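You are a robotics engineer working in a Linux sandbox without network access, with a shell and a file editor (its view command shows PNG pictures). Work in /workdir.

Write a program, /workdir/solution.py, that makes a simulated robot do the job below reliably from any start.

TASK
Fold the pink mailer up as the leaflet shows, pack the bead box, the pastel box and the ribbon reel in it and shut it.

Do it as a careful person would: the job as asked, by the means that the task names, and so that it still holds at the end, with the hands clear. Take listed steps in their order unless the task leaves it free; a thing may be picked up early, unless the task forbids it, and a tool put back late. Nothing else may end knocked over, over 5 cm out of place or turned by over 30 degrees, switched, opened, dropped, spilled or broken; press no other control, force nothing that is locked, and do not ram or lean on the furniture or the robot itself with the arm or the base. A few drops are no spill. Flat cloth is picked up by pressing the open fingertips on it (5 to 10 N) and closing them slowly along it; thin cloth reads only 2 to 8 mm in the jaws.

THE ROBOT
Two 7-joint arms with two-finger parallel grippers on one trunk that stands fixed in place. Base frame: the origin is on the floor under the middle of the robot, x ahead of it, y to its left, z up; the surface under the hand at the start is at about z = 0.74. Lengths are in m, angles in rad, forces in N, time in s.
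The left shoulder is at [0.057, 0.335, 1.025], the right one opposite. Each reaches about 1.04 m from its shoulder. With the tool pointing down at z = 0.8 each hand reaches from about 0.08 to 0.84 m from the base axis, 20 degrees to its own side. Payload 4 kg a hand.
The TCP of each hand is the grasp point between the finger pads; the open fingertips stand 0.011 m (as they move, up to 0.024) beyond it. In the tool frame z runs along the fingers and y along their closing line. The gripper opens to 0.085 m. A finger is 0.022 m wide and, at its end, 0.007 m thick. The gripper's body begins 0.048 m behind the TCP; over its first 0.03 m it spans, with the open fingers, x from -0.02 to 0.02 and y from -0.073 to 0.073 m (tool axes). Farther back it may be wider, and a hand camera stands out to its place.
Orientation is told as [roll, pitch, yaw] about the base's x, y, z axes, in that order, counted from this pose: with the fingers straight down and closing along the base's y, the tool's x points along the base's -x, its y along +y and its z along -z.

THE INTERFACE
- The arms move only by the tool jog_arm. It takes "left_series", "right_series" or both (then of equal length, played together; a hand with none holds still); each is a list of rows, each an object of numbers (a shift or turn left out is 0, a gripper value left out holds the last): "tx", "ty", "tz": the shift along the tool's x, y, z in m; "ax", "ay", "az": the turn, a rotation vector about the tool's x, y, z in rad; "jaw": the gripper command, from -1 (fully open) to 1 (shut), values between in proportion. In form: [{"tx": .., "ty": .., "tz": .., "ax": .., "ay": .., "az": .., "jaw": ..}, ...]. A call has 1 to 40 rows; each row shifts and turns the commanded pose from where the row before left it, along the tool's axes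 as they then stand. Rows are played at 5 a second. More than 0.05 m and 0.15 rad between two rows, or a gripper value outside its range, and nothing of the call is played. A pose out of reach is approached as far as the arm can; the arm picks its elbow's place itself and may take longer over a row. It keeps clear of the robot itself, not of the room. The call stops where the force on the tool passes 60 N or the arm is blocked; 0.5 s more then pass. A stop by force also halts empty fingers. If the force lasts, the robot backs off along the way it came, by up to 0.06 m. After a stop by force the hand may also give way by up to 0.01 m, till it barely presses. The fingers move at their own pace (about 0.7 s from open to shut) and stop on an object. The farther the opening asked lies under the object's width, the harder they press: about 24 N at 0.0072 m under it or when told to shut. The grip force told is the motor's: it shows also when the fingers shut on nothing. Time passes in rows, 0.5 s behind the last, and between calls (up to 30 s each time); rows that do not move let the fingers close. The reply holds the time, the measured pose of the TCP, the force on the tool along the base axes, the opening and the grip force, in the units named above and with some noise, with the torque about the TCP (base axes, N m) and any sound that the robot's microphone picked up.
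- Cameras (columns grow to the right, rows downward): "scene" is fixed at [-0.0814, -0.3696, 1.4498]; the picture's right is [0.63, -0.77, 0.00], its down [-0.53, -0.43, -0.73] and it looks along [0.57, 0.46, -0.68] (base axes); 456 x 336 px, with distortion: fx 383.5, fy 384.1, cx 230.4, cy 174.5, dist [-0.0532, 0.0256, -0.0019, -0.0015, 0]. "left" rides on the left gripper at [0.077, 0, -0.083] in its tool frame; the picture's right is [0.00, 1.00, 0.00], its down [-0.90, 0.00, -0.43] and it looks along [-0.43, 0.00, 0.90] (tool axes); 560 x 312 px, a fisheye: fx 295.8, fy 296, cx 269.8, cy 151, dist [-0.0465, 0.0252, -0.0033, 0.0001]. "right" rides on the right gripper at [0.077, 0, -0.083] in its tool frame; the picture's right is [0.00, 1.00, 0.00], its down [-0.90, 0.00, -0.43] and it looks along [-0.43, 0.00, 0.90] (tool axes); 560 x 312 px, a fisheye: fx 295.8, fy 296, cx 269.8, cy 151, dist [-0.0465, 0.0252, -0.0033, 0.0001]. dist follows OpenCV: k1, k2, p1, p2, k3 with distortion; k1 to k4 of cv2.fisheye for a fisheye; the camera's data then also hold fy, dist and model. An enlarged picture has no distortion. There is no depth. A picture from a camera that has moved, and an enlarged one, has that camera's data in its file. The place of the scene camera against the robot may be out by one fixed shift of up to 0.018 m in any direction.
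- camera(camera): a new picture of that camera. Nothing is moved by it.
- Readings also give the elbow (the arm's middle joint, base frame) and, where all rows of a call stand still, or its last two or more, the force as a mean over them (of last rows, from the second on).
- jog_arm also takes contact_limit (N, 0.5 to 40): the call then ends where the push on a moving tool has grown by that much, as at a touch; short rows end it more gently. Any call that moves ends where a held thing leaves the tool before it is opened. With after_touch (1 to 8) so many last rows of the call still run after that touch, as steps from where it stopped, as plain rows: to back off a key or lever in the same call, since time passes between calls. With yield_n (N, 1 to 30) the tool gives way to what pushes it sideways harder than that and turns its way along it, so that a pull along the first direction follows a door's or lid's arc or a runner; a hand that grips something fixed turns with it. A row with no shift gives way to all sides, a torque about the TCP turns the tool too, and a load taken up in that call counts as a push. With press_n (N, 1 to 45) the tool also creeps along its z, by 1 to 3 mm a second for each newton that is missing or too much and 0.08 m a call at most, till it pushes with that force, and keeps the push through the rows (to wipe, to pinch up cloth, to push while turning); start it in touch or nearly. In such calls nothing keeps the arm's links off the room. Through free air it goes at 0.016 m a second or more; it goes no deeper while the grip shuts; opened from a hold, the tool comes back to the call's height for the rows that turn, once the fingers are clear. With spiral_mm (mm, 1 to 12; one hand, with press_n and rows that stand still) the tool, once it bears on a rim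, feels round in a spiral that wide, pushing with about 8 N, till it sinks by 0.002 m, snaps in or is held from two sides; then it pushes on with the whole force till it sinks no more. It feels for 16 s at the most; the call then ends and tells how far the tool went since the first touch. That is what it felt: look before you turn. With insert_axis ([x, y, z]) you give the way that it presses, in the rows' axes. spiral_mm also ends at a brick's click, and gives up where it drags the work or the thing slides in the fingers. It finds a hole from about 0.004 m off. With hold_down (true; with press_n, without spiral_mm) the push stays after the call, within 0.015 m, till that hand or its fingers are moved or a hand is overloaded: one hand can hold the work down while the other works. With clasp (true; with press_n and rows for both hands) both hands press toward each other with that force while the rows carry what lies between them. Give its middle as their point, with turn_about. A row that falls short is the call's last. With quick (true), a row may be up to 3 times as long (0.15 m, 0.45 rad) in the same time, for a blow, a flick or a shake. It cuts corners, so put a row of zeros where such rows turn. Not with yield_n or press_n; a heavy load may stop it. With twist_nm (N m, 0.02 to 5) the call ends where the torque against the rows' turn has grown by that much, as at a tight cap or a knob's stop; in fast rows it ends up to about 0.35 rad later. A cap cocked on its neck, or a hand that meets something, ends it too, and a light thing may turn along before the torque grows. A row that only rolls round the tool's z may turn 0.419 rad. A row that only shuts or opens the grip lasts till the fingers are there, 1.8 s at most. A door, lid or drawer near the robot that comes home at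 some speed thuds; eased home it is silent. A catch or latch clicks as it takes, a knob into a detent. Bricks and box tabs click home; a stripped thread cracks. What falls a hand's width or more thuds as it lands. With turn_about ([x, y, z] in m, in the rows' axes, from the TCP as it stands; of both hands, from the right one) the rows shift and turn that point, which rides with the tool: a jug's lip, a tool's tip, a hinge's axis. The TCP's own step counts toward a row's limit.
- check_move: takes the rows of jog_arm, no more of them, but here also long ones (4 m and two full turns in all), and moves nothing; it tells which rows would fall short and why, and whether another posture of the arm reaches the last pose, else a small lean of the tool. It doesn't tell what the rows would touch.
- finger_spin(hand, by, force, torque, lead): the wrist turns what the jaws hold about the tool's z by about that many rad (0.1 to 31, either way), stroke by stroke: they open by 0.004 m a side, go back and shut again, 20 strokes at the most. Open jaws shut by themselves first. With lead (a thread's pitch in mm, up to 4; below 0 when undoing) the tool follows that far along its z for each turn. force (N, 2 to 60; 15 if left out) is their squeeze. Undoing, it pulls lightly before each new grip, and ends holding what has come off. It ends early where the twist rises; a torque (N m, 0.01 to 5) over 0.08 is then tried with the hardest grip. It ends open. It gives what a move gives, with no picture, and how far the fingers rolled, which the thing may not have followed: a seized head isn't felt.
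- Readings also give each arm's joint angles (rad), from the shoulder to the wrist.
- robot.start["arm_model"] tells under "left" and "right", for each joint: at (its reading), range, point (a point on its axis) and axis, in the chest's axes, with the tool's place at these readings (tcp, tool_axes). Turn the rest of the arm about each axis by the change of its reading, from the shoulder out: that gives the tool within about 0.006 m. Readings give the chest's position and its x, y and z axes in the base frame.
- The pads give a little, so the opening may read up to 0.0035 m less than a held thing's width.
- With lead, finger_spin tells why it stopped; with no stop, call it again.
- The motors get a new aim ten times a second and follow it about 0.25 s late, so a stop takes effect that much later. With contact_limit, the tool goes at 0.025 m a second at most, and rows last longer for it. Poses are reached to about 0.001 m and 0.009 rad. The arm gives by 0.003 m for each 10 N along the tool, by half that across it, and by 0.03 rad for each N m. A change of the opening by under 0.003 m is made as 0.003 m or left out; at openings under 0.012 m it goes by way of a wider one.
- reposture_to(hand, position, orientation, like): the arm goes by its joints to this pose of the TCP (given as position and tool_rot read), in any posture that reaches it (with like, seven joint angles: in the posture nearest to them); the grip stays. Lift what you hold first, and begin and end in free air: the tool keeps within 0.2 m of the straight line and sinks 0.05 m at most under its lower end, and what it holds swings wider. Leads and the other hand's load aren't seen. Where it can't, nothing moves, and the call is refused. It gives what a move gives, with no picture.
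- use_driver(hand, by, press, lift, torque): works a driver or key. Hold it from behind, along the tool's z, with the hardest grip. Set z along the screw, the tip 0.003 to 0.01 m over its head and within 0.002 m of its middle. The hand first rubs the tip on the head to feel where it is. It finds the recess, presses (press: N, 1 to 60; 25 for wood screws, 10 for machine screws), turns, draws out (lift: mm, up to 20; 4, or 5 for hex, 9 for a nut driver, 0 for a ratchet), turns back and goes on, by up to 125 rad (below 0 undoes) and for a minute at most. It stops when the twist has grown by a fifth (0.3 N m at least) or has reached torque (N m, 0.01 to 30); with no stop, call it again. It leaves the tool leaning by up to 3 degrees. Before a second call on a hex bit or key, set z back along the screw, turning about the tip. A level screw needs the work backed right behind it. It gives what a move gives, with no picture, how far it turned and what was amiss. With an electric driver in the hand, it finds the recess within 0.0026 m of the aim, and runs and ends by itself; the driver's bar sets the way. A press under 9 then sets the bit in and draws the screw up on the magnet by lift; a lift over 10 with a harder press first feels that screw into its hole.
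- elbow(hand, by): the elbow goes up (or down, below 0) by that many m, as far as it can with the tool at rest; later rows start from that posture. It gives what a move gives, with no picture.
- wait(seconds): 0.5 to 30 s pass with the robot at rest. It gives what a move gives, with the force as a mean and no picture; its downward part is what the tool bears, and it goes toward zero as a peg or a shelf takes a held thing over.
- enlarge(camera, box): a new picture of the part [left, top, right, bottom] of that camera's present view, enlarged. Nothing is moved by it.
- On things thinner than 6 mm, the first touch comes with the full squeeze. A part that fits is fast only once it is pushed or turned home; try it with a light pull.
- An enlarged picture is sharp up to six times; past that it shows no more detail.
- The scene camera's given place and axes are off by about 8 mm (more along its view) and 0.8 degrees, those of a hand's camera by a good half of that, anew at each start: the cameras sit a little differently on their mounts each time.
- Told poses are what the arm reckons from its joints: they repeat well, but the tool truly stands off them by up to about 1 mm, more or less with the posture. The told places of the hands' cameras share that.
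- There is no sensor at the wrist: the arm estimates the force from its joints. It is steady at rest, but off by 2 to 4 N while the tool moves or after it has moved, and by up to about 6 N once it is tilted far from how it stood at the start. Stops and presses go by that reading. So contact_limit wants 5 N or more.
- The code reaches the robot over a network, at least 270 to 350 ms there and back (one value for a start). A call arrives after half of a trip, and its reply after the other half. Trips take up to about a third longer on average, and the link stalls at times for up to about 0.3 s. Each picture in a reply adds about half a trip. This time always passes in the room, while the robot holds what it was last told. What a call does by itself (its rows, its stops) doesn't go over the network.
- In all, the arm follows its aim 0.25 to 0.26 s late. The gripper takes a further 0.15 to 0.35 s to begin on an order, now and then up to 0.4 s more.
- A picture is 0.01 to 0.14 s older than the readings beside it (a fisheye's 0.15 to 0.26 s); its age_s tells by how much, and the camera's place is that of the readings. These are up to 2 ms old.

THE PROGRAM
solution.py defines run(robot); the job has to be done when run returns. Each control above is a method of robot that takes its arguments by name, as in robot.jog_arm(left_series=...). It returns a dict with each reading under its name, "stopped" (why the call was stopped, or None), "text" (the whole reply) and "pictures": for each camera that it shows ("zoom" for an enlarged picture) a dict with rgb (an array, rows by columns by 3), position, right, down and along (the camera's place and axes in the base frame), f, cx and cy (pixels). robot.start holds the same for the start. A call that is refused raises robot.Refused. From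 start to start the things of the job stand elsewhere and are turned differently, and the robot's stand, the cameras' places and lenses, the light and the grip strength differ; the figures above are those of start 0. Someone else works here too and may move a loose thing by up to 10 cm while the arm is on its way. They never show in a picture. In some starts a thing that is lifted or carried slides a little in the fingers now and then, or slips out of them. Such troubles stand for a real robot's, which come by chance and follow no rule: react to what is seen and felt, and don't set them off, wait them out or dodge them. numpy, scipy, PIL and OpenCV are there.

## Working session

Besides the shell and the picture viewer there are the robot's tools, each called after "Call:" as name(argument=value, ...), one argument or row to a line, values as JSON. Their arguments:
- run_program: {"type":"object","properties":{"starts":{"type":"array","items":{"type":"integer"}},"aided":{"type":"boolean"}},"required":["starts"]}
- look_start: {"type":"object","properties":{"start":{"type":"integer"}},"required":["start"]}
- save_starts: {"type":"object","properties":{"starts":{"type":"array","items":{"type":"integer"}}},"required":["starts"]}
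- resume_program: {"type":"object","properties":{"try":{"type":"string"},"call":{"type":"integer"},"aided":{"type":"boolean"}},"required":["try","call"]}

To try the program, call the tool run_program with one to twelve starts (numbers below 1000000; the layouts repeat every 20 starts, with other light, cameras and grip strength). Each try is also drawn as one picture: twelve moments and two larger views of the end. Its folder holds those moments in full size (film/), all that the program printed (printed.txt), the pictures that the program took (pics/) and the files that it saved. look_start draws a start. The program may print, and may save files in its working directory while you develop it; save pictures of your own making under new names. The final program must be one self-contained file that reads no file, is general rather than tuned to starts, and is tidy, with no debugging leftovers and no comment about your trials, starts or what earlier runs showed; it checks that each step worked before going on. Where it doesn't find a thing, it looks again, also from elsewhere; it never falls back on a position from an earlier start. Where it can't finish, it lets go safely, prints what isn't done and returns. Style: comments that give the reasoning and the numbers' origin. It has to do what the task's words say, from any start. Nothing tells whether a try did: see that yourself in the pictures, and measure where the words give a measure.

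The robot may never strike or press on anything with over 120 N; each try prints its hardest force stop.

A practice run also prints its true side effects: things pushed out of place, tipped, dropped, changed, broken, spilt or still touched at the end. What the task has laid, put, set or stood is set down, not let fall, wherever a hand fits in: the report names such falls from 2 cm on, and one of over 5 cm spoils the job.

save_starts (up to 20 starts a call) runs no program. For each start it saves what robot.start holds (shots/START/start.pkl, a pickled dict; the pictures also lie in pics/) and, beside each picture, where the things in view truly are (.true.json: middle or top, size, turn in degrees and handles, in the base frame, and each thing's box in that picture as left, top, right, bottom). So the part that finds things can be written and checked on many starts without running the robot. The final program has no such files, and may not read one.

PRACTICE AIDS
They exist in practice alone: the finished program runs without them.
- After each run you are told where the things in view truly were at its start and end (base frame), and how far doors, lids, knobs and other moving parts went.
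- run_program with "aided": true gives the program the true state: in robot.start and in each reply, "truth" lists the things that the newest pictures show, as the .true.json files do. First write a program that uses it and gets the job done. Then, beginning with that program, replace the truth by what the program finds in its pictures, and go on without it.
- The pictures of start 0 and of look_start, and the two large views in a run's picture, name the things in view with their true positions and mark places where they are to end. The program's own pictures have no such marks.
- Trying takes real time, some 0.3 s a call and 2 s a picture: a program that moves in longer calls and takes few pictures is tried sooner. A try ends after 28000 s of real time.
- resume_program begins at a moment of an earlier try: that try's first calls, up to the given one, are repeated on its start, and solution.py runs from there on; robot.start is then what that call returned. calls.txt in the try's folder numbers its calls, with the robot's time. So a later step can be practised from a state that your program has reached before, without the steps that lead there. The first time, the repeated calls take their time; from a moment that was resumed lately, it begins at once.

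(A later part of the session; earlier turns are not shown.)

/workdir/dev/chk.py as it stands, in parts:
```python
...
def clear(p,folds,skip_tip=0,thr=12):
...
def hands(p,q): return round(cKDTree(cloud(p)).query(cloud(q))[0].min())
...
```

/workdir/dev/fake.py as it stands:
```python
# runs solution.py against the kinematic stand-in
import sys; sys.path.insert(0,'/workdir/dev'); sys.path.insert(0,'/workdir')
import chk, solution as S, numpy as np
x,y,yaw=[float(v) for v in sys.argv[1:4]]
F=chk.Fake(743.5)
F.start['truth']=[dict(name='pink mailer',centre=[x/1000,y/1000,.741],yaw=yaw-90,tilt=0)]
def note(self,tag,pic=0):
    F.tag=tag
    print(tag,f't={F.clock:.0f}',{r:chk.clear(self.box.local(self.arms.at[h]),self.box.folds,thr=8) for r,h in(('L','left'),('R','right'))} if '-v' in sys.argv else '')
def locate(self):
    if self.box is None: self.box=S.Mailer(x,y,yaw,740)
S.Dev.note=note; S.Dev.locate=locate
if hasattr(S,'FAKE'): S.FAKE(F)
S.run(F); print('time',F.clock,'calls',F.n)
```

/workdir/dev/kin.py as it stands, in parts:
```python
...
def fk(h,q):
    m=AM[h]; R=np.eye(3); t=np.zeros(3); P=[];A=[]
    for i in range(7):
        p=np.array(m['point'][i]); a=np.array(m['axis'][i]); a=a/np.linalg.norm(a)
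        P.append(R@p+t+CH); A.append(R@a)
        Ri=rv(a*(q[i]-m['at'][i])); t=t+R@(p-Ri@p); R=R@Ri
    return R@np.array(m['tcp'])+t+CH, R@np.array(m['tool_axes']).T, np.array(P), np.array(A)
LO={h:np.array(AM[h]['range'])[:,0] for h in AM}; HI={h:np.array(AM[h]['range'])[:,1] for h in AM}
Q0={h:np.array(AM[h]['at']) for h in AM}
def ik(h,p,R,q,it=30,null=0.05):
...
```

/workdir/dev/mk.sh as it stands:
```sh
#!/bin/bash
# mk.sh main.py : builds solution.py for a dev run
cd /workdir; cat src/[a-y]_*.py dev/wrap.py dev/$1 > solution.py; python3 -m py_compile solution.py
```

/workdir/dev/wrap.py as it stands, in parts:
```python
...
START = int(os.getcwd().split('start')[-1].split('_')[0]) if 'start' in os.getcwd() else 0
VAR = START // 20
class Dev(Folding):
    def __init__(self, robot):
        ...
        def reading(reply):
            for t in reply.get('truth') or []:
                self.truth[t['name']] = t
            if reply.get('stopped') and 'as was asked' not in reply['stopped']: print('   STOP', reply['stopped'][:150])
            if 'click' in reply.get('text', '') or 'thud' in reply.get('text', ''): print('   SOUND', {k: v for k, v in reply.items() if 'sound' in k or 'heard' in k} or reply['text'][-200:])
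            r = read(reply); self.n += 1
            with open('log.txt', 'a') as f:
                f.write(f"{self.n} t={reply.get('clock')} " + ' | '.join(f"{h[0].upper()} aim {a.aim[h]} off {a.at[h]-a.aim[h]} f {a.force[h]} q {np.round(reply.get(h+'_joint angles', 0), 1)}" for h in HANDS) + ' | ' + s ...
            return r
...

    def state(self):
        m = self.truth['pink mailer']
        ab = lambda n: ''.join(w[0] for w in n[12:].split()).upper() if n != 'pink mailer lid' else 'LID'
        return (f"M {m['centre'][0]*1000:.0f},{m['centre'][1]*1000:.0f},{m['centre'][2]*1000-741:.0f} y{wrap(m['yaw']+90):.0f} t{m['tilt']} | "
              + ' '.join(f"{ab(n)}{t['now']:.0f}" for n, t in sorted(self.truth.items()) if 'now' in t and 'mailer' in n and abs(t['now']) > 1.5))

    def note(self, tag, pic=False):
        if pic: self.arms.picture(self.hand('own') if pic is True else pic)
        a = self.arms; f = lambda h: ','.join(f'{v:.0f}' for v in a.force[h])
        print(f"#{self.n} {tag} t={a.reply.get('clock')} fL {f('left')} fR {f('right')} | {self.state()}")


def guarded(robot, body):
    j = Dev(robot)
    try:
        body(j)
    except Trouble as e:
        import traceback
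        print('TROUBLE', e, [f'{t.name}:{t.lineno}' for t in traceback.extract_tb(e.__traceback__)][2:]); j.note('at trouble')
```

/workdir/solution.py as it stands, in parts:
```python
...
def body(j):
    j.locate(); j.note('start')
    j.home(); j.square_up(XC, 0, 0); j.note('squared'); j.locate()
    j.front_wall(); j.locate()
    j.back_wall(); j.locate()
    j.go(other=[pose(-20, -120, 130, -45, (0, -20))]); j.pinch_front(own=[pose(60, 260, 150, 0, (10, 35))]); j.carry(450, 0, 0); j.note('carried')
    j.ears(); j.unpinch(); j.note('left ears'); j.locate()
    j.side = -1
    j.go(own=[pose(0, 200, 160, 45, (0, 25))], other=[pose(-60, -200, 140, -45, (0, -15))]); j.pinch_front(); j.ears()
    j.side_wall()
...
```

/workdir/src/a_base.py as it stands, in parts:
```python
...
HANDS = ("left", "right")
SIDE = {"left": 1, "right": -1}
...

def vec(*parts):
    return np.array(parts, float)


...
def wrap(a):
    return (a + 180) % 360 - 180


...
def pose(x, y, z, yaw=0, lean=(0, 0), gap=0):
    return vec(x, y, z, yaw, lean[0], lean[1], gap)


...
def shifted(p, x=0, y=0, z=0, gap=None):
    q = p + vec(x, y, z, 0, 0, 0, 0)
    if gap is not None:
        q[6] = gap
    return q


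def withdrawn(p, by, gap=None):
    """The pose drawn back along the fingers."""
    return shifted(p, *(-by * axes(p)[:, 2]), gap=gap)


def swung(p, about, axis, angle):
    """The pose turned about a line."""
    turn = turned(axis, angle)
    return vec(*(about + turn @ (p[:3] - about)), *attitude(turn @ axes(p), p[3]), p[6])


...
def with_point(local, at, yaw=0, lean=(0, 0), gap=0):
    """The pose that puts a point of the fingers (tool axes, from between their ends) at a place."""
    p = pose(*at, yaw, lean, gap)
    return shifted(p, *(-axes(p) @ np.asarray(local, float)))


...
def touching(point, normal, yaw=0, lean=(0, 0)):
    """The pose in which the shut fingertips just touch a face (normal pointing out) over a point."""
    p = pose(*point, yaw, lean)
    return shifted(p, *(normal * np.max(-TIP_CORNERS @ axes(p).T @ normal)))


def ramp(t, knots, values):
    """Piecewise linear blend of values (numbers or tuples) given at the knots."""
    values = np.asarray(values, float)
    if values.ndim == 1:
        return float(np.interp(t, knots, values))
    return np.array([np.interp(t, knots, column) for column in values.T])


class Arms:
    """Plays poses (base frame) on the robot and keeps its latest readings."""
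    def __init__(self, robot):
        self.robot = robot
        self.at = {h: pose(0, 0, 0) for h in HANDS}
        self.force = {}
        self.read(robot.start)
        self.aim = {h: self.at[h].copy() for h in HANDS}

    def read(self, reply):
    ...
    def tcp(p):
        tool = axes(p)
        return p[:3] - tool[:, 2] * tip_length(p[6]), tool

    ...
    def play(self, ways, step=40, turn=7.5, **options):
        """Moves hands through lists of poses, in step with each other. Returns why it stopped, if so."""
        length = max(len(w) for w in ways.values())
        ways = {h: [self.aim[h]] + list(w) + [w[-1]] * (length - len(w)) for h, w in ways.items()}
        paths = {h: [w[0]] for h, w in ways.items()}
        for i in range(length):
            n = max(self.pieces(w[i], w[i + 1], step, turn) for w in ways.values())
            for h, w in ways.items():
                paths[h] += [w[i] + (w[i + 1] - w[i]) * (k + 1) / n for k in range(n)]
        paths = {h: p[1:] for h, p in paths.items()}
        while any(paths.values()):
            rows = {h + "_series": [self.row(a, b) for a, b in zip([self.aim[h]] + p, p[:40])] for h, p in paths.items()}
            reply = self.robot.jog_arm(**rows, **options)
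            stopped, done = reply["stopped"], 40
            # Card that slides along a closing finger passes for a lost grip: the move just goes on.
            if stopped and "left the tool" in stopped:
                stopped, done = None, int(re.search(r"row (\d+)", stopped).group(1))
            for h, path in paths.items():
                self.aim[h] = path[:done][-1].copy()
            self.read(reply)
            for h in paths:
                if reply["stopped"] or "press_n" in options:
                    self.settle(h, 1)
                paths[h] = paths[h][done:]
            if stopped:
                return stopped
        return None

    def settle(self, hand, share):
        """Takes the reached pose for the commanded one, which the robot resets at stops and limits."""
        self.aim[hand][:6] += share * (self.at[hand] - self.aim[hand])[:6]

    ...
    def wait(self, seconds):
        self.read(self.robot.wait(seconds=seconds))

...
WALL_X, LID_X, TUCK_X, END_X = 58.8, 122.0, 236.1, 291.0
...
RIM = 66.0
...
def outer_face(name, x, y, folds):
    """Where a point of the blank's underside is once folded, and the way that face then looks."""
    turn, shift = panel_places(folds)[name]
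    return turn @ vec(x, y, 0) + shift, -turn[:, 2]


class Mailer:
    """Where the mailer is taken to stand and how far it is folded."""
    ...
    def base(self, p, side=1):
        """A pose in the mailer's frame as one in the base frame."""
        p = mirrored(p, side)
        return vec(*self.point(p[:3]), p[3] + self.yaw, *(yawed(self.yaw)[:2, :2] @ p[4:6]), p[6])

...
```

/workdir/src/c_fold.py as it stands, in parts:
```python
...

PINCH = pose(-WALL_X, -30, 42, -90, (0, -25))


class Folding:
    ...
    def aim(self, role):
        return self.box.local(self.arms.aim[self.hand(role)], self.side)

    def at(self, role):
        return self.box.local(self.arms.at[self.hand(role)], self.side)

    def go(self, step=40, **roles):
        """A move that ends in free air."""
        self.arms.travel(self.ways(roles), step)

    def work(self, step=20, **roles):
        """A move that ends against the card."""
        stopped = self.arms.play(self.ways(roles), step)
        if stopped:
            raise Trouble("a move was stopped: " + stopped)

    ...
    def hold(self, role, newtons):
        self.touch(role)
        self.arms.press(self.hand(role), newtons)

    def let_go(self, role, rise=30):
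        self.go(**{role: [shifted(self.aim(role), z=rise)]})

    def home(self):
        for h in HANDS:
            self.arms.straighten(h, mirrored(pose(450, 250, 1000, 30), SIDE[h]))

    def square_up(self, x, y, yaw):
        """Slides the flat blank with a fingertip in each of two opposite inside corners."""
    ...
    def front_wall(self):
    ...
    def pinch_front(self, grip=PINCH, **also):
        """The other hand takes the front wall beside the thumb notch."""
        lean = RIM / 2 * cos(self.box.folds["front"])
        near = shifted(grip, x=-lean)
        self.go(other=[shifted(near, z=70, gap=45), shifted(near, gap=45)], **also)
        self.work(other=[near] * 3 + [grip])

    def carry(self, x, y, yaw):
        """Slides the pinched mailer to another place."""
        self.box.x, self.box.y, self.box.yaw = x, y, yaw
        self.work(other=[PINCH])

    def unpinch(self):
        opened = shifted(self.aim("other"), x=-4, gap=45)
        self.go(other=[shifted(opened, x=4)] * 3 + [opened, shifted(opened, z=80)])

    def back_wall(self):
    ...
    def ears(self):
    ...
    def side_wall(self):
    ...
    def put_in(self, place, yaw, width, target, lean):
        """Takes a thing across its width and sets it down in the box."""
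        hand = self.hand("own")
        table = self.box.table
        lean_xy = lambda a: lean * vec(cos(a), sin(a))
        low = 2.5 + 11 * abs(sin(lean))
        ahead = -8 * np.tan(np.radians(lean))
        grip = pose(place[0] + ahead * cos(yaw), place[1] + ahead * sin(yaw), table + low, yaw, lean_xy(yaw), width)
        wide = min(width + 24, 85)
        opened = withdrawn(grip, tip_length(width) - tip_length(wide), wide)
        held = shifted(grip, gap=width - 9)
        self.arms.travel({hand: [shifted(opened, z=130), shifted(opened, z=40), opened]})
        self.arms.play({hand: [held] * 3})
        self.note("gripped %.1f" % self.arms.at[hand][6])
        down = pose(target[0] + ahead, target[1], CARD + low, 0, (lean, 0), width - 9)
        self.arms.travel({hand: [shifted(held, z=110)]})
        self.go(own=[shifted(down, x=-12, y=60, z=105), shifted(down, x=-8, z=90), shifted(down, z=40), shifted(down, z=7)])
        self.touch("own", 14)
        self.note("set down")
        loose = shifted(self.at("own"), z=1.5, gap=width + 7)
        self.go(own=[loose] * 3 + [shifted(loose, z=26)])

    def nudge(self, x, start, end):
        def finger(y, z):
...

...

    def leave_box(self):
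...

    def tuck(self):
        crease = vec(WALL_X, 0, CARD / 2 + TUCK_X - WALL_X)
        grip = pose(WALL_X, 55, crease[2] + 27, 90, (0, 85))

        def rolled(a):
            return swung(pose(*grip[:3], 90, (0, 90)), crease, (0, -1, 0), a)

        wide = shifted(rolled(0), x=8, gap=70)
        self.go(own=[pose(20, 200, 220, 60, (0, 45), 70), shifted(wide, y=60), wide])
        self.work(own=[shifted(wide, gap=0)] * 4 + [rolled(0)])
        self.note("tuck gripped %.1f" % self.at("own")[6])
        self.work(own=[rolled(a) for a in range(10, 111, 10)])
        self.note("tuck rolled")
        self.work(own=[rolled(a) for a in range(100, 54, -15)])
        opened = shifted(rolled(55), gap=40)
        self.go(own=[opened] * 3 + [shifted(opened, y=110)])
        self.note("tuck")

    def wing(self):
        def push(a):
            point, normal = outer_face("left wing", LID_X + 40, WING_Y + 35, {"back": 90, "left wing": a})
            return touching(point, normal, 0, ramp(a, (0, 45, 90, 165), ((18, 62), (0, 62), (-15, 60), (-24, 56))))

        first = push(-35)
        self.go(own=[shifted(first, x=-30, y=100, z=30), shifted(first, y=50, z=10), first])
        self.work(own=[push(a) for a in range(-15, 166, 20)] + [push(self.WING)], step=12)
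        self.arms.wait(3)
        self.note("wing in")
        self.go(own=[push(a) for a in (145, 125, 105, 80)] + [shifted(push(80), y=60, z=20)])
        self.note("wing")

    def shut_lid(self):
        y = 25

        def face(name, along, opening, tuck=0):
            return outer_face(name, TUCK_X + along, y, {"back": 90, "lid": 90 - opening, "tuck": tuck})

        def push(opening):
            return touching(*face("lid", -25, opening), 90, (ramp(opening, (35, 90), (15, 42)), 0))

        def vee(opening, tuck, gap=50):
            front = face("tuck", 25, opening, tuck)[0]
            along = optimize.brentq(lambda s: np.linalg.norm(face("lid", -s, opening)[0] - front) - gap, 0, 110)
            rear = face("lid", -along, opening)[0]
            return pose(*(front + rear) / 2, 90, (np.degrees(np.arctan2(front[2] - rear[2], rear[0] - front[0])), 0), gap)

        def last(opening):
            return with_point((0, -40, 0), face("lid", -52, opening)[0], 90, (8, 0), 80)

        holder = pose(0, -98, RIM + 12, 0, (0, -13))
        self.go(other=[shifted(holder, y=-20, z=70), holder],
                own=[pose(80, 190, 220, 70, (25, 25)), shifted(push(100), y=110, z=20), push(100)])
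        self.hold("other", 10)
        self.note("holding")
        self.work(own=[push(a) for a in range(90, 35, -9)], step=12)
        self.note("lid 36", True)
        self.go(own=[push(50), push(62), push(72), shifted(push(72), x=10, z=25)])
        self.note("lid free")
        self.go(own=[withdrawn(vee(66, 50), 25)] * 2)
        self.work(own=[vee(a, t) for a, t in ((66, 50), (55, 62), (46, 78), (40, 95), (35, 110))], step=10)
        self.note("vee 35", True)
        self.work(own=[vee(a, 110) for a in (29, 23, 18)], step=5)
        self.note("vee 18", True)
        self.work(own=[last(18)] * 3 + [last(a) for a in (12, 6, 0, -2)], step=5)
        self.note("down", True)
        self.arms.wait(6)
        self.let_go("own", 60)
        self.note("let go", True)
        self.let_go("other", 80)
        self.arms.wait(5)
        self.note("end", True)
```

```bash
cd /workdir; python3 - <<'E'
s=open('src/a_base.py').read()
s=s.replace('''

def vec(*parts):''','''

class Slipped(Trouble):
    """What a hand held is no longer between its fingers."""


def vec(*parts):''',1)
s=s.replace('''        self.force = {}
''','''        self.force = {}
        self.holding = {}
''',1)
s=s.replace('''                paths[h] = paths[h][done:]
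''','''                paths[h] = paths[h][done:]
            self.check_grips()
''',1)
s=s.replace('''    def settle(self''','''    def check_grips(self):
        for hand, least in list(self.holding.items()):
            if self.at[hand][6] < least:
                del self.holding[hand]
                raise Slipped("the %s hand has lost its hold" % hand)

    def settle(self''',1)
open('src/a_base.py','w').write(s)
s=open('src/c_fold.py').read()
s=s.replace('''PINCH = pose(-WALL_X, -30, 42, -90, (0, -25))
''','''PINCH = pose(-WALL_X, -30, 42, -90, (0, -25))
LOW_PINCH = pose(-WALL_X, -40, 51, -90, (0, -55))
''')
s=s.replace('''        self.work(other=[near] * 3 + [grip])
''','''        self.work(other=[near] * 3 + [grip])
        self.arms.holding[self.hand("other")] = 1.2
        self.arms.check_grips()
''')
s=s.replace('''    def unpinch(self):
        opened = shifted(self.aim("other"), x=-4, gap=45)
        self.go(other=[shifted(opened, x=4)] * 3 + [opened, shifted(opened, z=80)])
''','''    def unpinch(self, away=(0, 0, 80)):
        self.arms.holding.pop(self.hand("other"), None)
        opened = shifted(self.aim("other"), x=-4, gap=40)
        self.go(other=[shifted(opened, x=4)] * 3 + [opened, shifted(opened, *away)])
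''')
s=s.replace('''        self.note("gripped %.1f" % self.arms.at[hand][6])
''','''        self.note("gripped %.1f" % self.arms.at[hand][6])
        self.arms.holding[hand] = width - 6
''').replace('''        loose = shifted(self.at("own"), z=1.5, gap=width + 7)
''','''        del self.arms.holding[hand]
        loose = shifted(self.at("own"), z=1.5, gap=width + 7)
''')
i=s.index('    def shut_lid(self):')
s=s[:i]+'''    def shut_lid(self):
        y, gap = 10, self.VEE

        def face(name, along, opening, tuck=0):
            return outer_face(name, TUCK_X + along, y, {"back": 90, "lid": 90 - opening, "tuck": tuck})

        def push(opening):
            return touching(*face("lid", -25, opening), 0, (ramp(opening, (35, 90), (25, 50)), 20))

        def vee(opening, tuck):
            front = face("tuck", 28, opening, tuck)[0]
            along = optimize.brentq(lambda s: np.linalg.norm(face("lid", -s, opening)[0] - front) - gap, 0, 110)
            rear = face("lid", -along, opening)[0]
            return pose(*(front + rear) / 2, 90, (np.degrees(np.arctan2(front[2] - rear[2], rear[0] - front[0])), 0), gap)

        def last(opening):
            return with_point((0, -42.5, 0), face("lid", -ramp(opening, (0, 18), (45, gap + 2)), opening)[0], 90, (6, 0), 85)

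        self.go(own=[pose(60, 200, 200, 0, (25, 35)), shifted(push(100), y=130, z=20), push(100)])
        self.work(own=[push(a) for a in range(90, 35, -9)], step=12)
        self.note("lid 36", True)
        self.go(own=[push(50), push(62), push(72), shifted(push(72), x=10, z=45)])
        self.note("lid free")
        self.unpinch((0, -60, 45))
        self.go(other=[pose(-60, -260, 200, -45, (0, -30), 40)], own=[withdrawn(vee(66, 50), 35)])
        self.note("unpinched")
        self.work(own=[vee(a, t) for a, t in ((66, 50), (55, 62), (46, 78), (40, 95), (35, 110))], step=10)
        self.note("vee 35", True)
        self.work(own=[vee(a, 110) for a in (29, 23, 19)], step=5)
        self.note("vee 18", True)
        self.work(own=[last(19)] * 3 + [last(a) for a in (12, 6, 0, -2)], step=5)
        self.note("down", True)
        self.arms.wait(6)
        self.let_go("own", 60)
        self.note("let go", True)
        self.arms.wait(5)
        self.note("end", True)
'''
open('src/c_fold.py','w').write(s)
s=open('dev/wrap.py').read()
s=s.replace('''            if 'click' in reply.get('text', '') or 'thud' in reply.get('text', ''): print('   SOUND', {k: v for k, v in reply.items() if 'sound' in k or 'heard' in k} or reply['text'][-200:])
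''','''            new = {k: v for k, v in reply.items() if k not in robot.start and k not in ('truth', 'stopped', 'text')}
            if new or any(w in reply.get('text', '') for w in ('click', 'thud', 'sound', 'heard')): print('   SOUND', self.n + 1, new or [l for l in reply['text'].split('\\n') if any(w in l for w in ('click', 'thud', 'sound', 'heard'))])
''')
s=s.replace('''    def state(self):''','''    def good(self, name):
        t = self.truth[name]
        return vec(*t['centre'][:2]) * 1000, t['yaw']

    def state(self):''')
s=s.replace("for n, t in sorted(self.truth.items()) if 'now' in t and 'mailer' in n and abs(t['now']) > 1.5))","for n, t in sorted(self.truth.items()) if 'now' in t and 'mailer' in n and abs(t['now']) > 1.5 and not self.quiet(n, t)))")
s=s.replace('''    def note(self''','''    def quiet(self, n, t):
        return False

    def note(self''')
open('dev/wrap.py','w').write(s)
E
python3 -c "
import json
for t in json.load(open('shots/11/pics/000_scene.true.json'))[:6] if isinstance(json.load(open('shots/11/pics/000_scene.true.json')),list) else json.load(open('shots/11/pics/000_scene.true.json')).items(): print(t)
" | cut -c1-400
cat > dev/t1.py <<'E'
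import sys; sys.path.insert(0,'/workdir/dev')
from chk import *
F0={'front':90,'back':90,**{f'{s} {p}':90 for s in SIDE for p in('front ear','back ear','outer','top','inner')}}
H=pose(-WALL_X, -40, 51, -90, (0, -55))
print(clear(H,F0),clear(shifted(H,gap=45),F0))
y=10;gap=70
def face(name, along, opening, tuck=0): return outer_face(name, TUCK_X + along, y, {"back": 90, "lid": 90 - opening, "tuck": tuck})
def push(opening): return touching(*face("lid", -25, opening), 0, (ramp(opening, (35, 90), (25, 50)), 20))
def vee(opening, tuck):
    front = face("tuck", 28, opening, tuck)[0]
    along = optimize.brentq(lambda s: np.linalg.norm(face("lid", -s, opening)[0] - front) - gap, 0, 110)
    rear = face("lid", -along, opening)[0]
    return pose(*(front + rear) / 2, 90, (np.degrees(np.arctan2(front[2] - rear[2], rear[0] - front[0])), 0), gap)
def last(opening): return with_point((0, -42.5, 0), face("lid", -ramp(opening, (0, 18), (45, gap + 2)), opening)[0], 90, (6, 0), 85)
G=lambda o,t:{**F0,'lid':90-o,'tuck':t,'left wing':92,'right wing':92}
for o in (100,90,75,63,50,36): print('push',o,push(o),clear(push(o),G(o,55)),hands(push(o),H), 'H',clear(H,G(o,55),30),clear(shifted(H,gap=40),G(o,55),30))
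for o,t in ((66, 50), (55, 62), (46, 78), (40, 95), (35, 110),(29,110),(19,110)): print('vee',o,vee(o,t),clear(vee(o,t),G(o,t)), face('tuck',55,o,t)[0])
for o in (19,12,6,0): print('last',o,last(o),clear(last(o),G(o,92)))
E
python3 dev/t1.py
```

```text
('time_s', 0.0)
('things', [{'name': 'pink mailer', 'centre': [0.406, 0.041, 0.741], 'size': [0.186, 0.118, 0.003], 'yaw': -82.0, 'tilt': 0, 'foot_top_z': [0.74, 0.743], 'box': [201, 190, 260, 245]}, {'name': 'bead box', 'centre': [0.427, -0.313, 0.749], 'size': [0.056, 0.042, 0.018], 'yaw': 42.0, 'tilt': 0, 'foot_top_z': [0.74, 0.758], 'box': [246, 135, 267, 149]}, {'name': 'pink mailer inside', 'top': [0.41, 0.
{'front': (-1, 0), 'right front ear': (3, 47), 'right outer': (4, 50), 'right top': (0, 47), 'right inner': (0, 44), 'z': 60} {'right front ear': (4, 47), 'right outer': (4, 50), 'right top': (0, 47), 'right inner': (0, 44), 'z': 60}
push 100 [ 84.7  10.  150.6   0.   50.   20.    0. ] {'lid': (0, 0), 'tuck': (12, 8), 'z': 157} 138 H {'front': (-1, 32), 'right front ear': (3, 47), 'right outer': (4, 50), 'right top': (0, 47), 'right inner': (0, 44), 'z': 60} {'right front ear': (4, 47), 'right outer': (4, 50), 'right top': (0, 47), 'right inner': (0, 44), 'z': 60}
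push 90 [ 68.4  10.  153.8   0.   50.   20.    0. ] {'lid': (0, 0), 'z': 160} 130 H {'front': (-1, 32), 'right front ear': (3, 47), 'right outer': (4, 50), 'right top': (0, 47), 'right inner': (0, 44), 'z': 60} {'right front ear': (4, 47), 'right wing': (10, 71), 'right outer': (4, 50), 'right top': (0, 47), 'right inner': (0, 44), 'z': 60}
push 75 [ 44.2  10.  153.    0.   43.2  20.    0. ] {'lid': (0, 0), 'z': 163} 113 H {'front': (-1, 32), 'right front ear': (3, 47), 'right wing': (7, 68), 'right outer': (4, 50), 'right top': (0, 47), 'right inner': (0, 44), 'z': 60} {'right front ear': (4, 47), 'right wing': (-1, 62), 'right outer': (4, 50), 'right top': (0, 47), 'right inner': (0, 44), 'z': 60}
push 63 [ 25.5  10.  147.7   0.   37.7  20.    0. ] {'lid': (0, 0), 'z': 161} 101 H {'front': (-1, 32), 'tuck': (11, 108), 'right front ear': (3, 47), 'right wing': (-1, 62), 'right outer': (4, 50), 'right top': (0, 47), 'right inner': (0, 44), 'z': 60} {'tuck': (10, 107), 'right front ear': (4, 47), 'right wing': (-1, 62), 'right outer': (4, 50), 'right top': (0, 47), 'right inner': (0, 44), 'z': 60}
push 50 [  6.9  10.  137.4   0.   31.8  20.    0. ] {'lid': (0, 0), 'z': 153} 94 H {'front': (-1, 32), 'right front ear': (3, 47), 'right wing': (-1, 62), 'right outer': (4, 50), 'right top': (0, 47), 'right inner': (0, 44), 'z': 60} {'right front ear': (4, 47), 'right wing': (-1, 62), 'right outer': (4, 50), 'right top': (0, 47), 'right inner': (0, 44), 'z': 60}
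push 36 [ -9.9  10.  121.7   0.   25.5  20.    0. ] {'lid': (0, 0), 'z': 140} 79 H {'front': (-1, 32), 'lid': (8, 71), 'right front ear': (3, 47), 'right wing': (-1, 44), 'right outer': (4, 50), 'right top': (0, 47), 'right inner': (0, 44), 'z': 60} {'lid': (3, 65), 'right front ear': (4, 47), 'right wing': (-1, 44), 'right outer': (4, 50), 'right top': (0, 47), 'right inner': (0, 44), 'z': 60}
vee 66 [  9.4  10.  152.2  90.   47.7   0.   70. ] {'lid': (0, 0), 'tuck': (0, 0), 'z': 137} [-40.1  10.  185.5]
vee 55 [ -5.5  10.  136.9  90.   33.6   0.   70. ] {'lid': (0, 0), 'tuck': (0, 0), 'z': 137} [-61.4  10.  153. ]
vee 46 [-12.5  10.  120.2  90.   21.9   0.   70. ] {'lid': (0, 0), 'tuck': (0, 0), 'z': 132} [-67.9  10.  118.9]
vee 40 [-12.1  10.  106.9  90.   15.1   0.   70. ] {'lid': (0, 0), 'tuck': (0, 0), 'z': 125} [-61.4  10.   93.8]
vee 35 [-9.  10.  96.7 90.  11.1  0.  70. ] {'lid': (0, 0), 'tuck': (0, 0), 'z': 119} [-50.3  10.   77.4]
vee 29 [-12.   10.   89.5  90.    5.1   0.   70. ] {'lid': (0, 0), 'tuck': (0, 0), 'z': 117} [-51.1  10.   65.9]
vee 19 [-15.2  10.   76.8  90.   -4.9   0.   70. ] {'front': (9, 0), 'lid': (0, 0), 'tuck': (0, 0), 'z': 105} [-49.6  10.   46.8]
last 19 [-22.8  10.   84.3  90.    6.    0.   85. ] {'lid': (0, 0), 'tuck': (10, 0), 'z': 110}
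last 12 [-33.1  10.   81.2  90.    6.    0.   85. ] {'lid': (0, 0), 'z': 107}
last 6 [-43.1  10.   76.9  90.    6.    0.   85. ] {'lid': (0, 0), 'z': 103}
last 0 [-52.6  10.   70.6  90.    6.    0.   85. ] {'lid': (-1, 0), 'z': 97}
```

```bash
cd /workdir; python3 - <<'E'
s=open('src/c_fold.py').read()
s=s.replace('''LOW_PINCH = pose(-WALL_X, -40, 51, -90, (0, -55))
''','')
i=s.index('    def shut_lid(self):')
s=s[:i]+'''    def shut_lid(self):
        gap = self.VEE

        def face(name, along, opening, tuck=0, y=15):
            return outer_face(name, TUCK_X + along, y, {"back": 90, "lid": 90 - opening, "tuck": tuck})

        def push(opening):
            return touching(*face("lid", -25, opening, y=-40), 0, (ramp(opening, (35, 90), (25, 50)), 28))

        def vee(opening, tuck):
            front = face("tuck", 28, opening, tuck)[0]
            along = optimize.brentq(lambda s: np.linalg.norm(face("lid", -s, opening)[0] - front) - gap, 0, 110)
            rear = face("lid", -along, opening)[0]
            return pose(*(front + rear) / 2, 90, (np.degrees(np.arctan2(front[2] - rear[2], rear[0] - front[0])), 0), gap)

        def last(opening):
            return with_point((0, -42.5, 0), face("lid", -ramp(opening, (0, 18), (45, gap + 2)), opening)[0], 90, (6, 0), 85)

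        holder = pose(12, -96.5, RIM + 12, 0, (0, -32))
        self.go(other=[shifted(holder, x=-30, y=-50, z=60), shifted(holder, y=-15, z=15), holder],
                own=[pose(60, 200, 220, 0, (25, 35)), shifted(push(102), x=10, y=170, z=15), push(102)])
        self.hold("other", 16)
        self.note("holding")
        self.work(own=[push(a) for a in range(90, 35, -9)], step=12)
        self.note("lid 36", True)
        self.go(own=[push(50), push(62), push(72), shifted(push(72), x=10, y=40, z=55), withdrawn(vee(66, 50), 40)])
        self.note("lid free")
        self.work(own=[vee(a, t) for a, t in ((66, 50), (55, 62), (46, 78), (40, 95), (35, 110))], step=10)
        self.note("vee 35", True)
        self.work(own=[vee(a, 110) for a in (29, 23, 19)], step=5)
        self.note("vee 18", True)
        self.work(own=[last(19)] * 3 + [last(a) for a in (12, 6, 0, -2)], step=5)
        self.note("down", True)
        self.arms.wait(6)
        self.let_go("own", 60)
        self.note("let go", True)
        self.go(other=[withdrawn(self.aim("other"), 90)])
        self.arms.wait(5)
        self.note("end", True)
'''
open('src/c_fold.py','w').write(s)
E
cat > dev/t1.py <<'E'
import sys; sys.path.insert(0,'/workdir/dev')
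from chk import *
F0={'front':90,'back':90,**{f'{s} {p}':90 for s in SIDE for p in('front ear','back ear','outer','top','inner')}}
H=pose(12, -96.5, RIM , 0, (0, -32))
gap=62
def face(name, along, opening, tuck=0,y=15): return outer_face(name, TUCK_X + along, y, {"back": 90, "lid": 90 - opening, "tuck": tuck})
def push(opening): return touching(*face("lid", -25, opening,y=-40), 0, (ramp(opening, (35, 90), (25, 50)), 28))
def vee(opening, tuck):
    front = face("tuck", 28, opening, tuck)[0]
    along = optimize.brentq(lambda s: np.linalg.norm(face("lid", -s, opening)[0] - front) - gap, 0, 110)
    rear = face("lid", -along, opening)[0]
    return pose(*(front + rear) / 2, 90, (np.degrees(np.arctan2(front[2] - rear[2], rear[0] - front[0])), 0), gap)
def last(opening): return with_point((0, -42.5, 0), face("lid", -ramp(opening, (0, 18), (45, gap + 2)), opening)[0], 90, (6, 0), 85)
G=lambda o,t:{**F0,'lid':90-o,'tuck':t,'left wing':92,'right wing':92}
f=lambda d:{k:v for k,v in d.items() if k in('lid','tuck','right wing')}
for o in (100,90,75,63,50,36): print('push',o,clear(push(o),G(o,55)),hands(push(o),H), 'H',f(clear(H,G(o,55),0)))
for o,t in ((66, 50), (46, 78), (35, 110),(19,110)): print('vee',o,hands(vee(o,t),H),f(clear(H,G(o,t),0)))
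for o in (19,0): print('last',o,hands(last(o),H),f(clear(H,G(o,90),0)))
E
python3 dev/t1.py
cat > dev/m1.py <<'E'
WIND = dict(left=0, right=0)
XC = {11: 417, 3: 350}.get(START % 20, 417)
Dev.BACK = [151, 154][VAR % 2]; Dev.WING = [168, 172][VAR % 2]; Dev.VEE = 62
def goods(j):
    for name, side, across, width, target, lean in (('bead box', -1, 0, 42, (26, -18), -18), ('ribbon reel', -1, 0, 50, (27, 17), -18), ('pastel box', 1, 90, 70, (-27, 0), 0)):
        j.side = side
        at, yaw = j.good(name)
        yaw = 0 if 'reel' in name else (yaw + across - 25 * side + 90) % 180 - 90 + 25 * side
        j.put_in(at, yaw, width, target, lean)
        if 'bead' in name: j.nudge(target[0], 19, -13)
        j.leave_box(); j.note(name, True); print(j.truth.get(name))
def rest(j):
    j.side = 1
    j.go(own=[pose(0, 220, 160, 20, (0, 25))], other=[pose(-40, -160, 140, -45, (0, -15))]); j.pinch_front()
    j.tuck(); j.wing(); j.unpinch(); j.note('left wing', True); j.locate()
    j.side = -1
    j.go(own=[pose(0, 220, 160, 45, (0, 25))], other=[pose(-60, -200, 140, -45, (0, -15))]); j.pinch_front()
    j.wing(); j.unpinch((0, -40, 80)); j.note('right wing', True); j.locate()
    j.shut_lid()
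def body(j):
    j.locate(); j.note('start')
    j.home(); j.square_up(XC, 0, 0); j.note('squared'); j.locate()
    j.front_wall(); j.locate()
    for k in range(3):
        try:
            j.back_wall(); j.locate(); break
        except Slipped:
            j.go(other=[shifted(j.aim('other'), z=50, gap=45)]); j.note('slipped', 'right'); j.locate()
    j.go(other=[pose(-20, -120, 130, -45, (0, -20))]); j.pinch_front(own=[pose(60, 260, 150, 0, (10, 35))]); j.carry(450, 0, 0); j.note('carried')
    j.ears(); j.unpinch(); j.note('left ears'); j.locate()
    j.side = -1
    j.go(own=[pose(0, 200, 160, 45, (0, 25))], other=[pose(-60, -200, 140, -45, (0, -15))]); j.pinch_front(); j.ears()
    j.side_wall(); j.unpinch(); j.locate()
    j.side = 1
    j.go(own=[pose(0, 220, 160, 45, (0, 25))], other=[pose(-40, -160, 140, -45, (0, -15))]); j.pinch_front()
    j.side_wall(); j.unpinch(); j.locate()
    j.go(own=[pose(0, 220, 160, 20, (0, 15))], other=[pose(-20, -200, 160, -20, (0, -15))])
    Dev.quiet = lambda s, n, t: any(w in n for w in ('ear', 'outer', 'inner'))
    goods(j); j.locate(); rest(j)
def run(robot): guarded(robot, body)
E
python3 - <<'E'
s=open('/workdir/dev/fake.py').read()
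s=s.replace("def note(","F.start['truth']+=[dict(name='bead box',centre=[.427,-.313,.75],yaw=42),dict(name='ribbon reel',centre=[.589,-.267,.75],yaw=51),dict(name='pastel box',centre=[.556,.334,.75],yaw=-3)]\nS.Arms.check_grips=lambda s:None\nS.Folding.touch=lambda s,r,depth=25:(s.work(**{r:[S.shifted(s.aim(r),z=-9)]}),s.at(r)[2])[1]\ndef note(",1)
open('/workdir/dev/fake.py','w').write(s)
E
dev/mk.sh m1.py; python3 dev/fake.py 400 -50 -10 | grep -E "call|time|TROU"
```

```text
push 100 {'lid': (0, 0), 'tuck': (11, 6), 'z': 153} 68 H {'right wing': (10, 80)}
push 90 {'lid': (0, 0), 'z': 156} 57 H {'right wing': (9, 80)}
push 75 {'lid': (0, 0), 'z': 160} 45 H {'lid': (8, 86), 'right wing': (6, 6)}
push 63 {'lid': (0, 0), 'z': 158} 43 H {'lid': (9, 83), 'right wing': (6, 6)}
push 50 {'lid': (0, 0), 'z': 151} 44 H {'lid': (12, 68), 'right wing': (6, 6)}
push 36 {'lid': (0, 0), 'z': 138} 42 H {'lid': (11, 8), 'right wing': (6, 6)}
vee 66 72 {'lid': (8, 86), 'right wing': (6, 6)}
vee 46 39 {'right wing': (6, 6)}
vee 35 25 {'lid': (11, 8), 'right wing': (6, 6)}
vee 19 16 {'lid': (7, 6), 'right wing': (5, 6)}
last 19 10 {'lid': (7, 6), 'right wing': (5, 6)}
last 0 19 {'lid': (9, 0), 'right wing': (9, 0)}
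  call 58 left ears: j7 2.92
  call 77 155: hands 29
  call 79 175: hands 28
  call 80 shut: hands 27
  call 101 155: hands 29
  call 103 175: hands 28
  call 104 shut: hands 27
  call 112 gripped 33.0: j7 2.91
  call 139 tuck gripped 0.0: j7 3.05
  call 140 tuck rolled: j7 3.02
  call 149 left wing: j7 2.93
  call 153 right wing: IK right 148
  call 156 holding: IK right 112
  call 157 lid 36: IK right 117
  call 158 lid free: IK right 100, hands 22
  call 159 vee 35: hands 13
  call 160 vee 18: hands 9
  call 161 down: hands 25
time 394.8999999999915 calls 162/workdir/solution.py:182: UserWarning: Gimbal lock detected. Setting third angle to zero since it is not possible to uniquely determine all angles.
  reply = self.robot.jog_arm(**rows, **options)
```

```bash
cd /workdir; cat > dev/t2.py <<'E'
import sys; sys.path.insert(0,'/workdir/dev')
from chk import *
np.set_printoptions(precision=2)
print(kin.LO['left'],kin.HI['left'])
def path(h,ps,x=450):
    q=kin.Q0[h].copy(); b=Mailer(x,0,0,740); prev=pose(0,250,250,30)
    for p in ps:
        for t in np.linspace(0,1,15):
            P,R=Arms.tcp(b.base(prev+(p-prev)*t,SIDE[h])); q,e,er=kin.ik(h,P/1000,R,q,it=12,null=.2)
        prev=p; print(h,p,q,round(e*1000),kin.fk(h,q)[2][3])
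if __name__=='__main__':
    for l in (90,75,60): path('left',[pose(58,55,206,90,(0,l)),pose(33,55,170,-20,(0,l))])
    for h in HANDS:
        for l in ((50,28),(40,35),(30,45),(25,55)): path(h,[pose(85,-40,150,0,l)])
        path(h,[pose(9,45,152,90,(46,0))]); path(h,[pose(9,45,152,90,(35,0))])
E
python3 dev/t2.py
```

```text
[-3.05 -2.2  -3.05  0.03 -3.05 -2.04 -3.05] [3.05 2.2  3.05 2.53 3.05 2.04 3.05]
left [ 58.  55. 206.  90.   0.  90.   0.] [-0.64  1.25 -0.82  1.8  -0.99  0.95  2.6 ] 0 [0.37 0.57 1.16]
left [ 33.  55. 170. -20.   0.  90.   0.] [-0.86  2.11 -1.75  1.85  0.82  0.75  3.05] 0 [0.29 0.61 0.81]
left [ 58.  55. 206.  90.   0.  75.   0.] [-0.65  1.07 -0.9   1.83 -0.83  0.78  2.33] 0 [0.35 0.56 1.23]
left [ 33.  55. 170. -20.   0.  75.   0.] [-0.84  1.76 -1.63  1.91  0.79  0.64  2.9 ] 0 [0.33 0.65 0.95]
left [ 58.  55. 206.  90.   0.  60.   0.] [-0.6   0.89 -0.94  1.81 -0.59  0.69  1.95] 0 [0.32 0.52 1.29]
left [ 33.  55. 170. -20.   0.  60.   0.] [-0.77  1.37 -1.49  1.91  0.63  0.57  2.85] 0 [0.35 0.62 1.11]
left [ 85. -40. 150.   0.  50.  28.   0.] [ 0.36  1.55 -1.02  0.03  0.16  2.04  2.52] 58 [0.46 0.19 1.04]
left [ 85. -40. 150.   0.  40.  35.   0.] [ 0.1   1.36 -0.95  0.55  0.04  1.75  2.57] 0 [0.47 0.3  1.12]
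left [ 85. -40. 150.   0.  30.  45.   0.] [-0.11  1.24 -0.96  0.99 -0.05  1.33  2.73] 0 [0.45 0.38 1.17]
left [ 85. -40. 150.   0.  25.  55.   0.] [-0.26  1.29 -1.08  1.2  -0.04  1.1   2.83] 0 [0.45 0.44 1.15]
left [  9.  45. 152.  90.  46.   0.   0.] [ 0.26  1.27 -0.74  0.55  0.2   2.04  0.83] 17 [0.45 0.23 1.15]
left [  9.  45. 152.  90.  35.   0.   0.] [ 0.19  1.13 -0.84  0.84  0.32  1.85  0.76] 0 [0.43 0.27 1.21]
right [ 85. -40. 150.   0.  50.  28.   0.] [ 0.43  1.62 -0.86  0.03 -0.    2.04  2.5 ] 122 [ 0.45 -0.16  1.01]
right [ 85. -40. 150.   0.  40.  35.   0.] [ 0.12  1.32 -0.78  0.55 -0.11  1.75  2.63] 0 [ 0.46 -0.29  1.13]
right [ 85. -40. 150.   0.  30.  45.   0.] [-0.07  1.19 -0.83  1.   -0.17  1.34  2.8 ] 0 [ 0.45 -0.37  1.18]
right [ 85. -40. 150.   0.  25.  55.   0.] [-0.25  1.27 -1.05  1.2  -0.08  1.1   2.86] 0 [ 0.45 -0.44  1.15]
right [  9.  45. 152.  90.  46.   0.   0.] [ 0.28  1.25 -0.63  0.55  0.11  2.04  0.87] 15 [ 0.44 -0.23  1.16]
right [  9.  45. 152.  90.  35.   0.   0.] [ 0.22  1.09 -0.69  0.84  0.2   1.83  0.83] 0 [ 0.42 -0.25  1.22]
```

```bash
cd /workdir; python3 - <<'E'
s=open('src/c_fold.py').read()
s=s.replace("tuck=0, y=15)","tuck=0, y=45)").replace('0, (ramp(opening, (35, 90), (25, 50)), 28))','10, ramp(opening, (35, 90), ((15, 35), (30, 48))))')
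s=s.replace("own=[pose(60, 200, 220, 0, (25, 35)), shifted(push(102), x=10, y=170, z=15), push(102)])","own=[pose(70, 200, 200, 10, (20, 40)), shifted(push(102), x=15, y=170), shifted(push(102), x=15), push(102)])")
s=s.replace("shifted(push(72), x=10, y=40, z=55), withdrawn(vee(66, 50), 40)])","shifted(push(72), x=10, y=40, z=55), pose(0, 45, 195, 90, (22, 0), gap)])")
s=s.replace("((66, 50), (55, 62), (46, 78)","((54, 64), (46, 78)")
s=s.replace('''        grip = pose(WALL_X, 55, crease[2] + 27, 90, (0, 85))

        def rolled(a):
            return swung(pose(*grip[:3], 90, (0, 90)), crease, (0, -1, 0), a)
''','''
        def rolled(a):
            return swung(pose(WALL_X, 55, crease[2] + 25, 270, (0, 82)), crease, (0, -1, 0), a)
''').replace("pose(20, 200, 220, 60, (0, 45), 70), shifted(wide, y=60)","pose(20, 220, 220, 270, (0, 45), 70), shifted(wide, y=90)")
s=s.replace("shifted(opened, y=110)])","shifted(opened, y=130)])")
s=s.replace("return touching(point, normal, 0, ramp(a, (0, 45, 90, 165), ((18, 62)","return touching(point, normal, 10, ramp(a, (0, 45, 90, 165), ((18, 62)")
s=s.replace("self.go(own=[shifted(first, x=-30, y=100, z=30), shifted(first, y=50, z=10), first])","self.go(own=[pose(30, 230, 170, 10, (0, 55)), shifted(first, y=50, z=10), first])")
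open('src/c_fold.py','w').write(s)
E
dev/mk.sh m1.py; python3 dev/fake.py 400 -50 -10 2>&1| grep -E "call|time|TROU"
```

```text
  call 58 left ears: j7 2.92
  call 77 155: hands 29
  call 79 175: hands 28
  call 80 shut: hands 27
  call 101 155: hands 29
  call 103 175: hands 28
  call 104 shut: hands 27
  call 112 gripped 33.0: j7 2.91
time 405.7999999999909 calls 163
```

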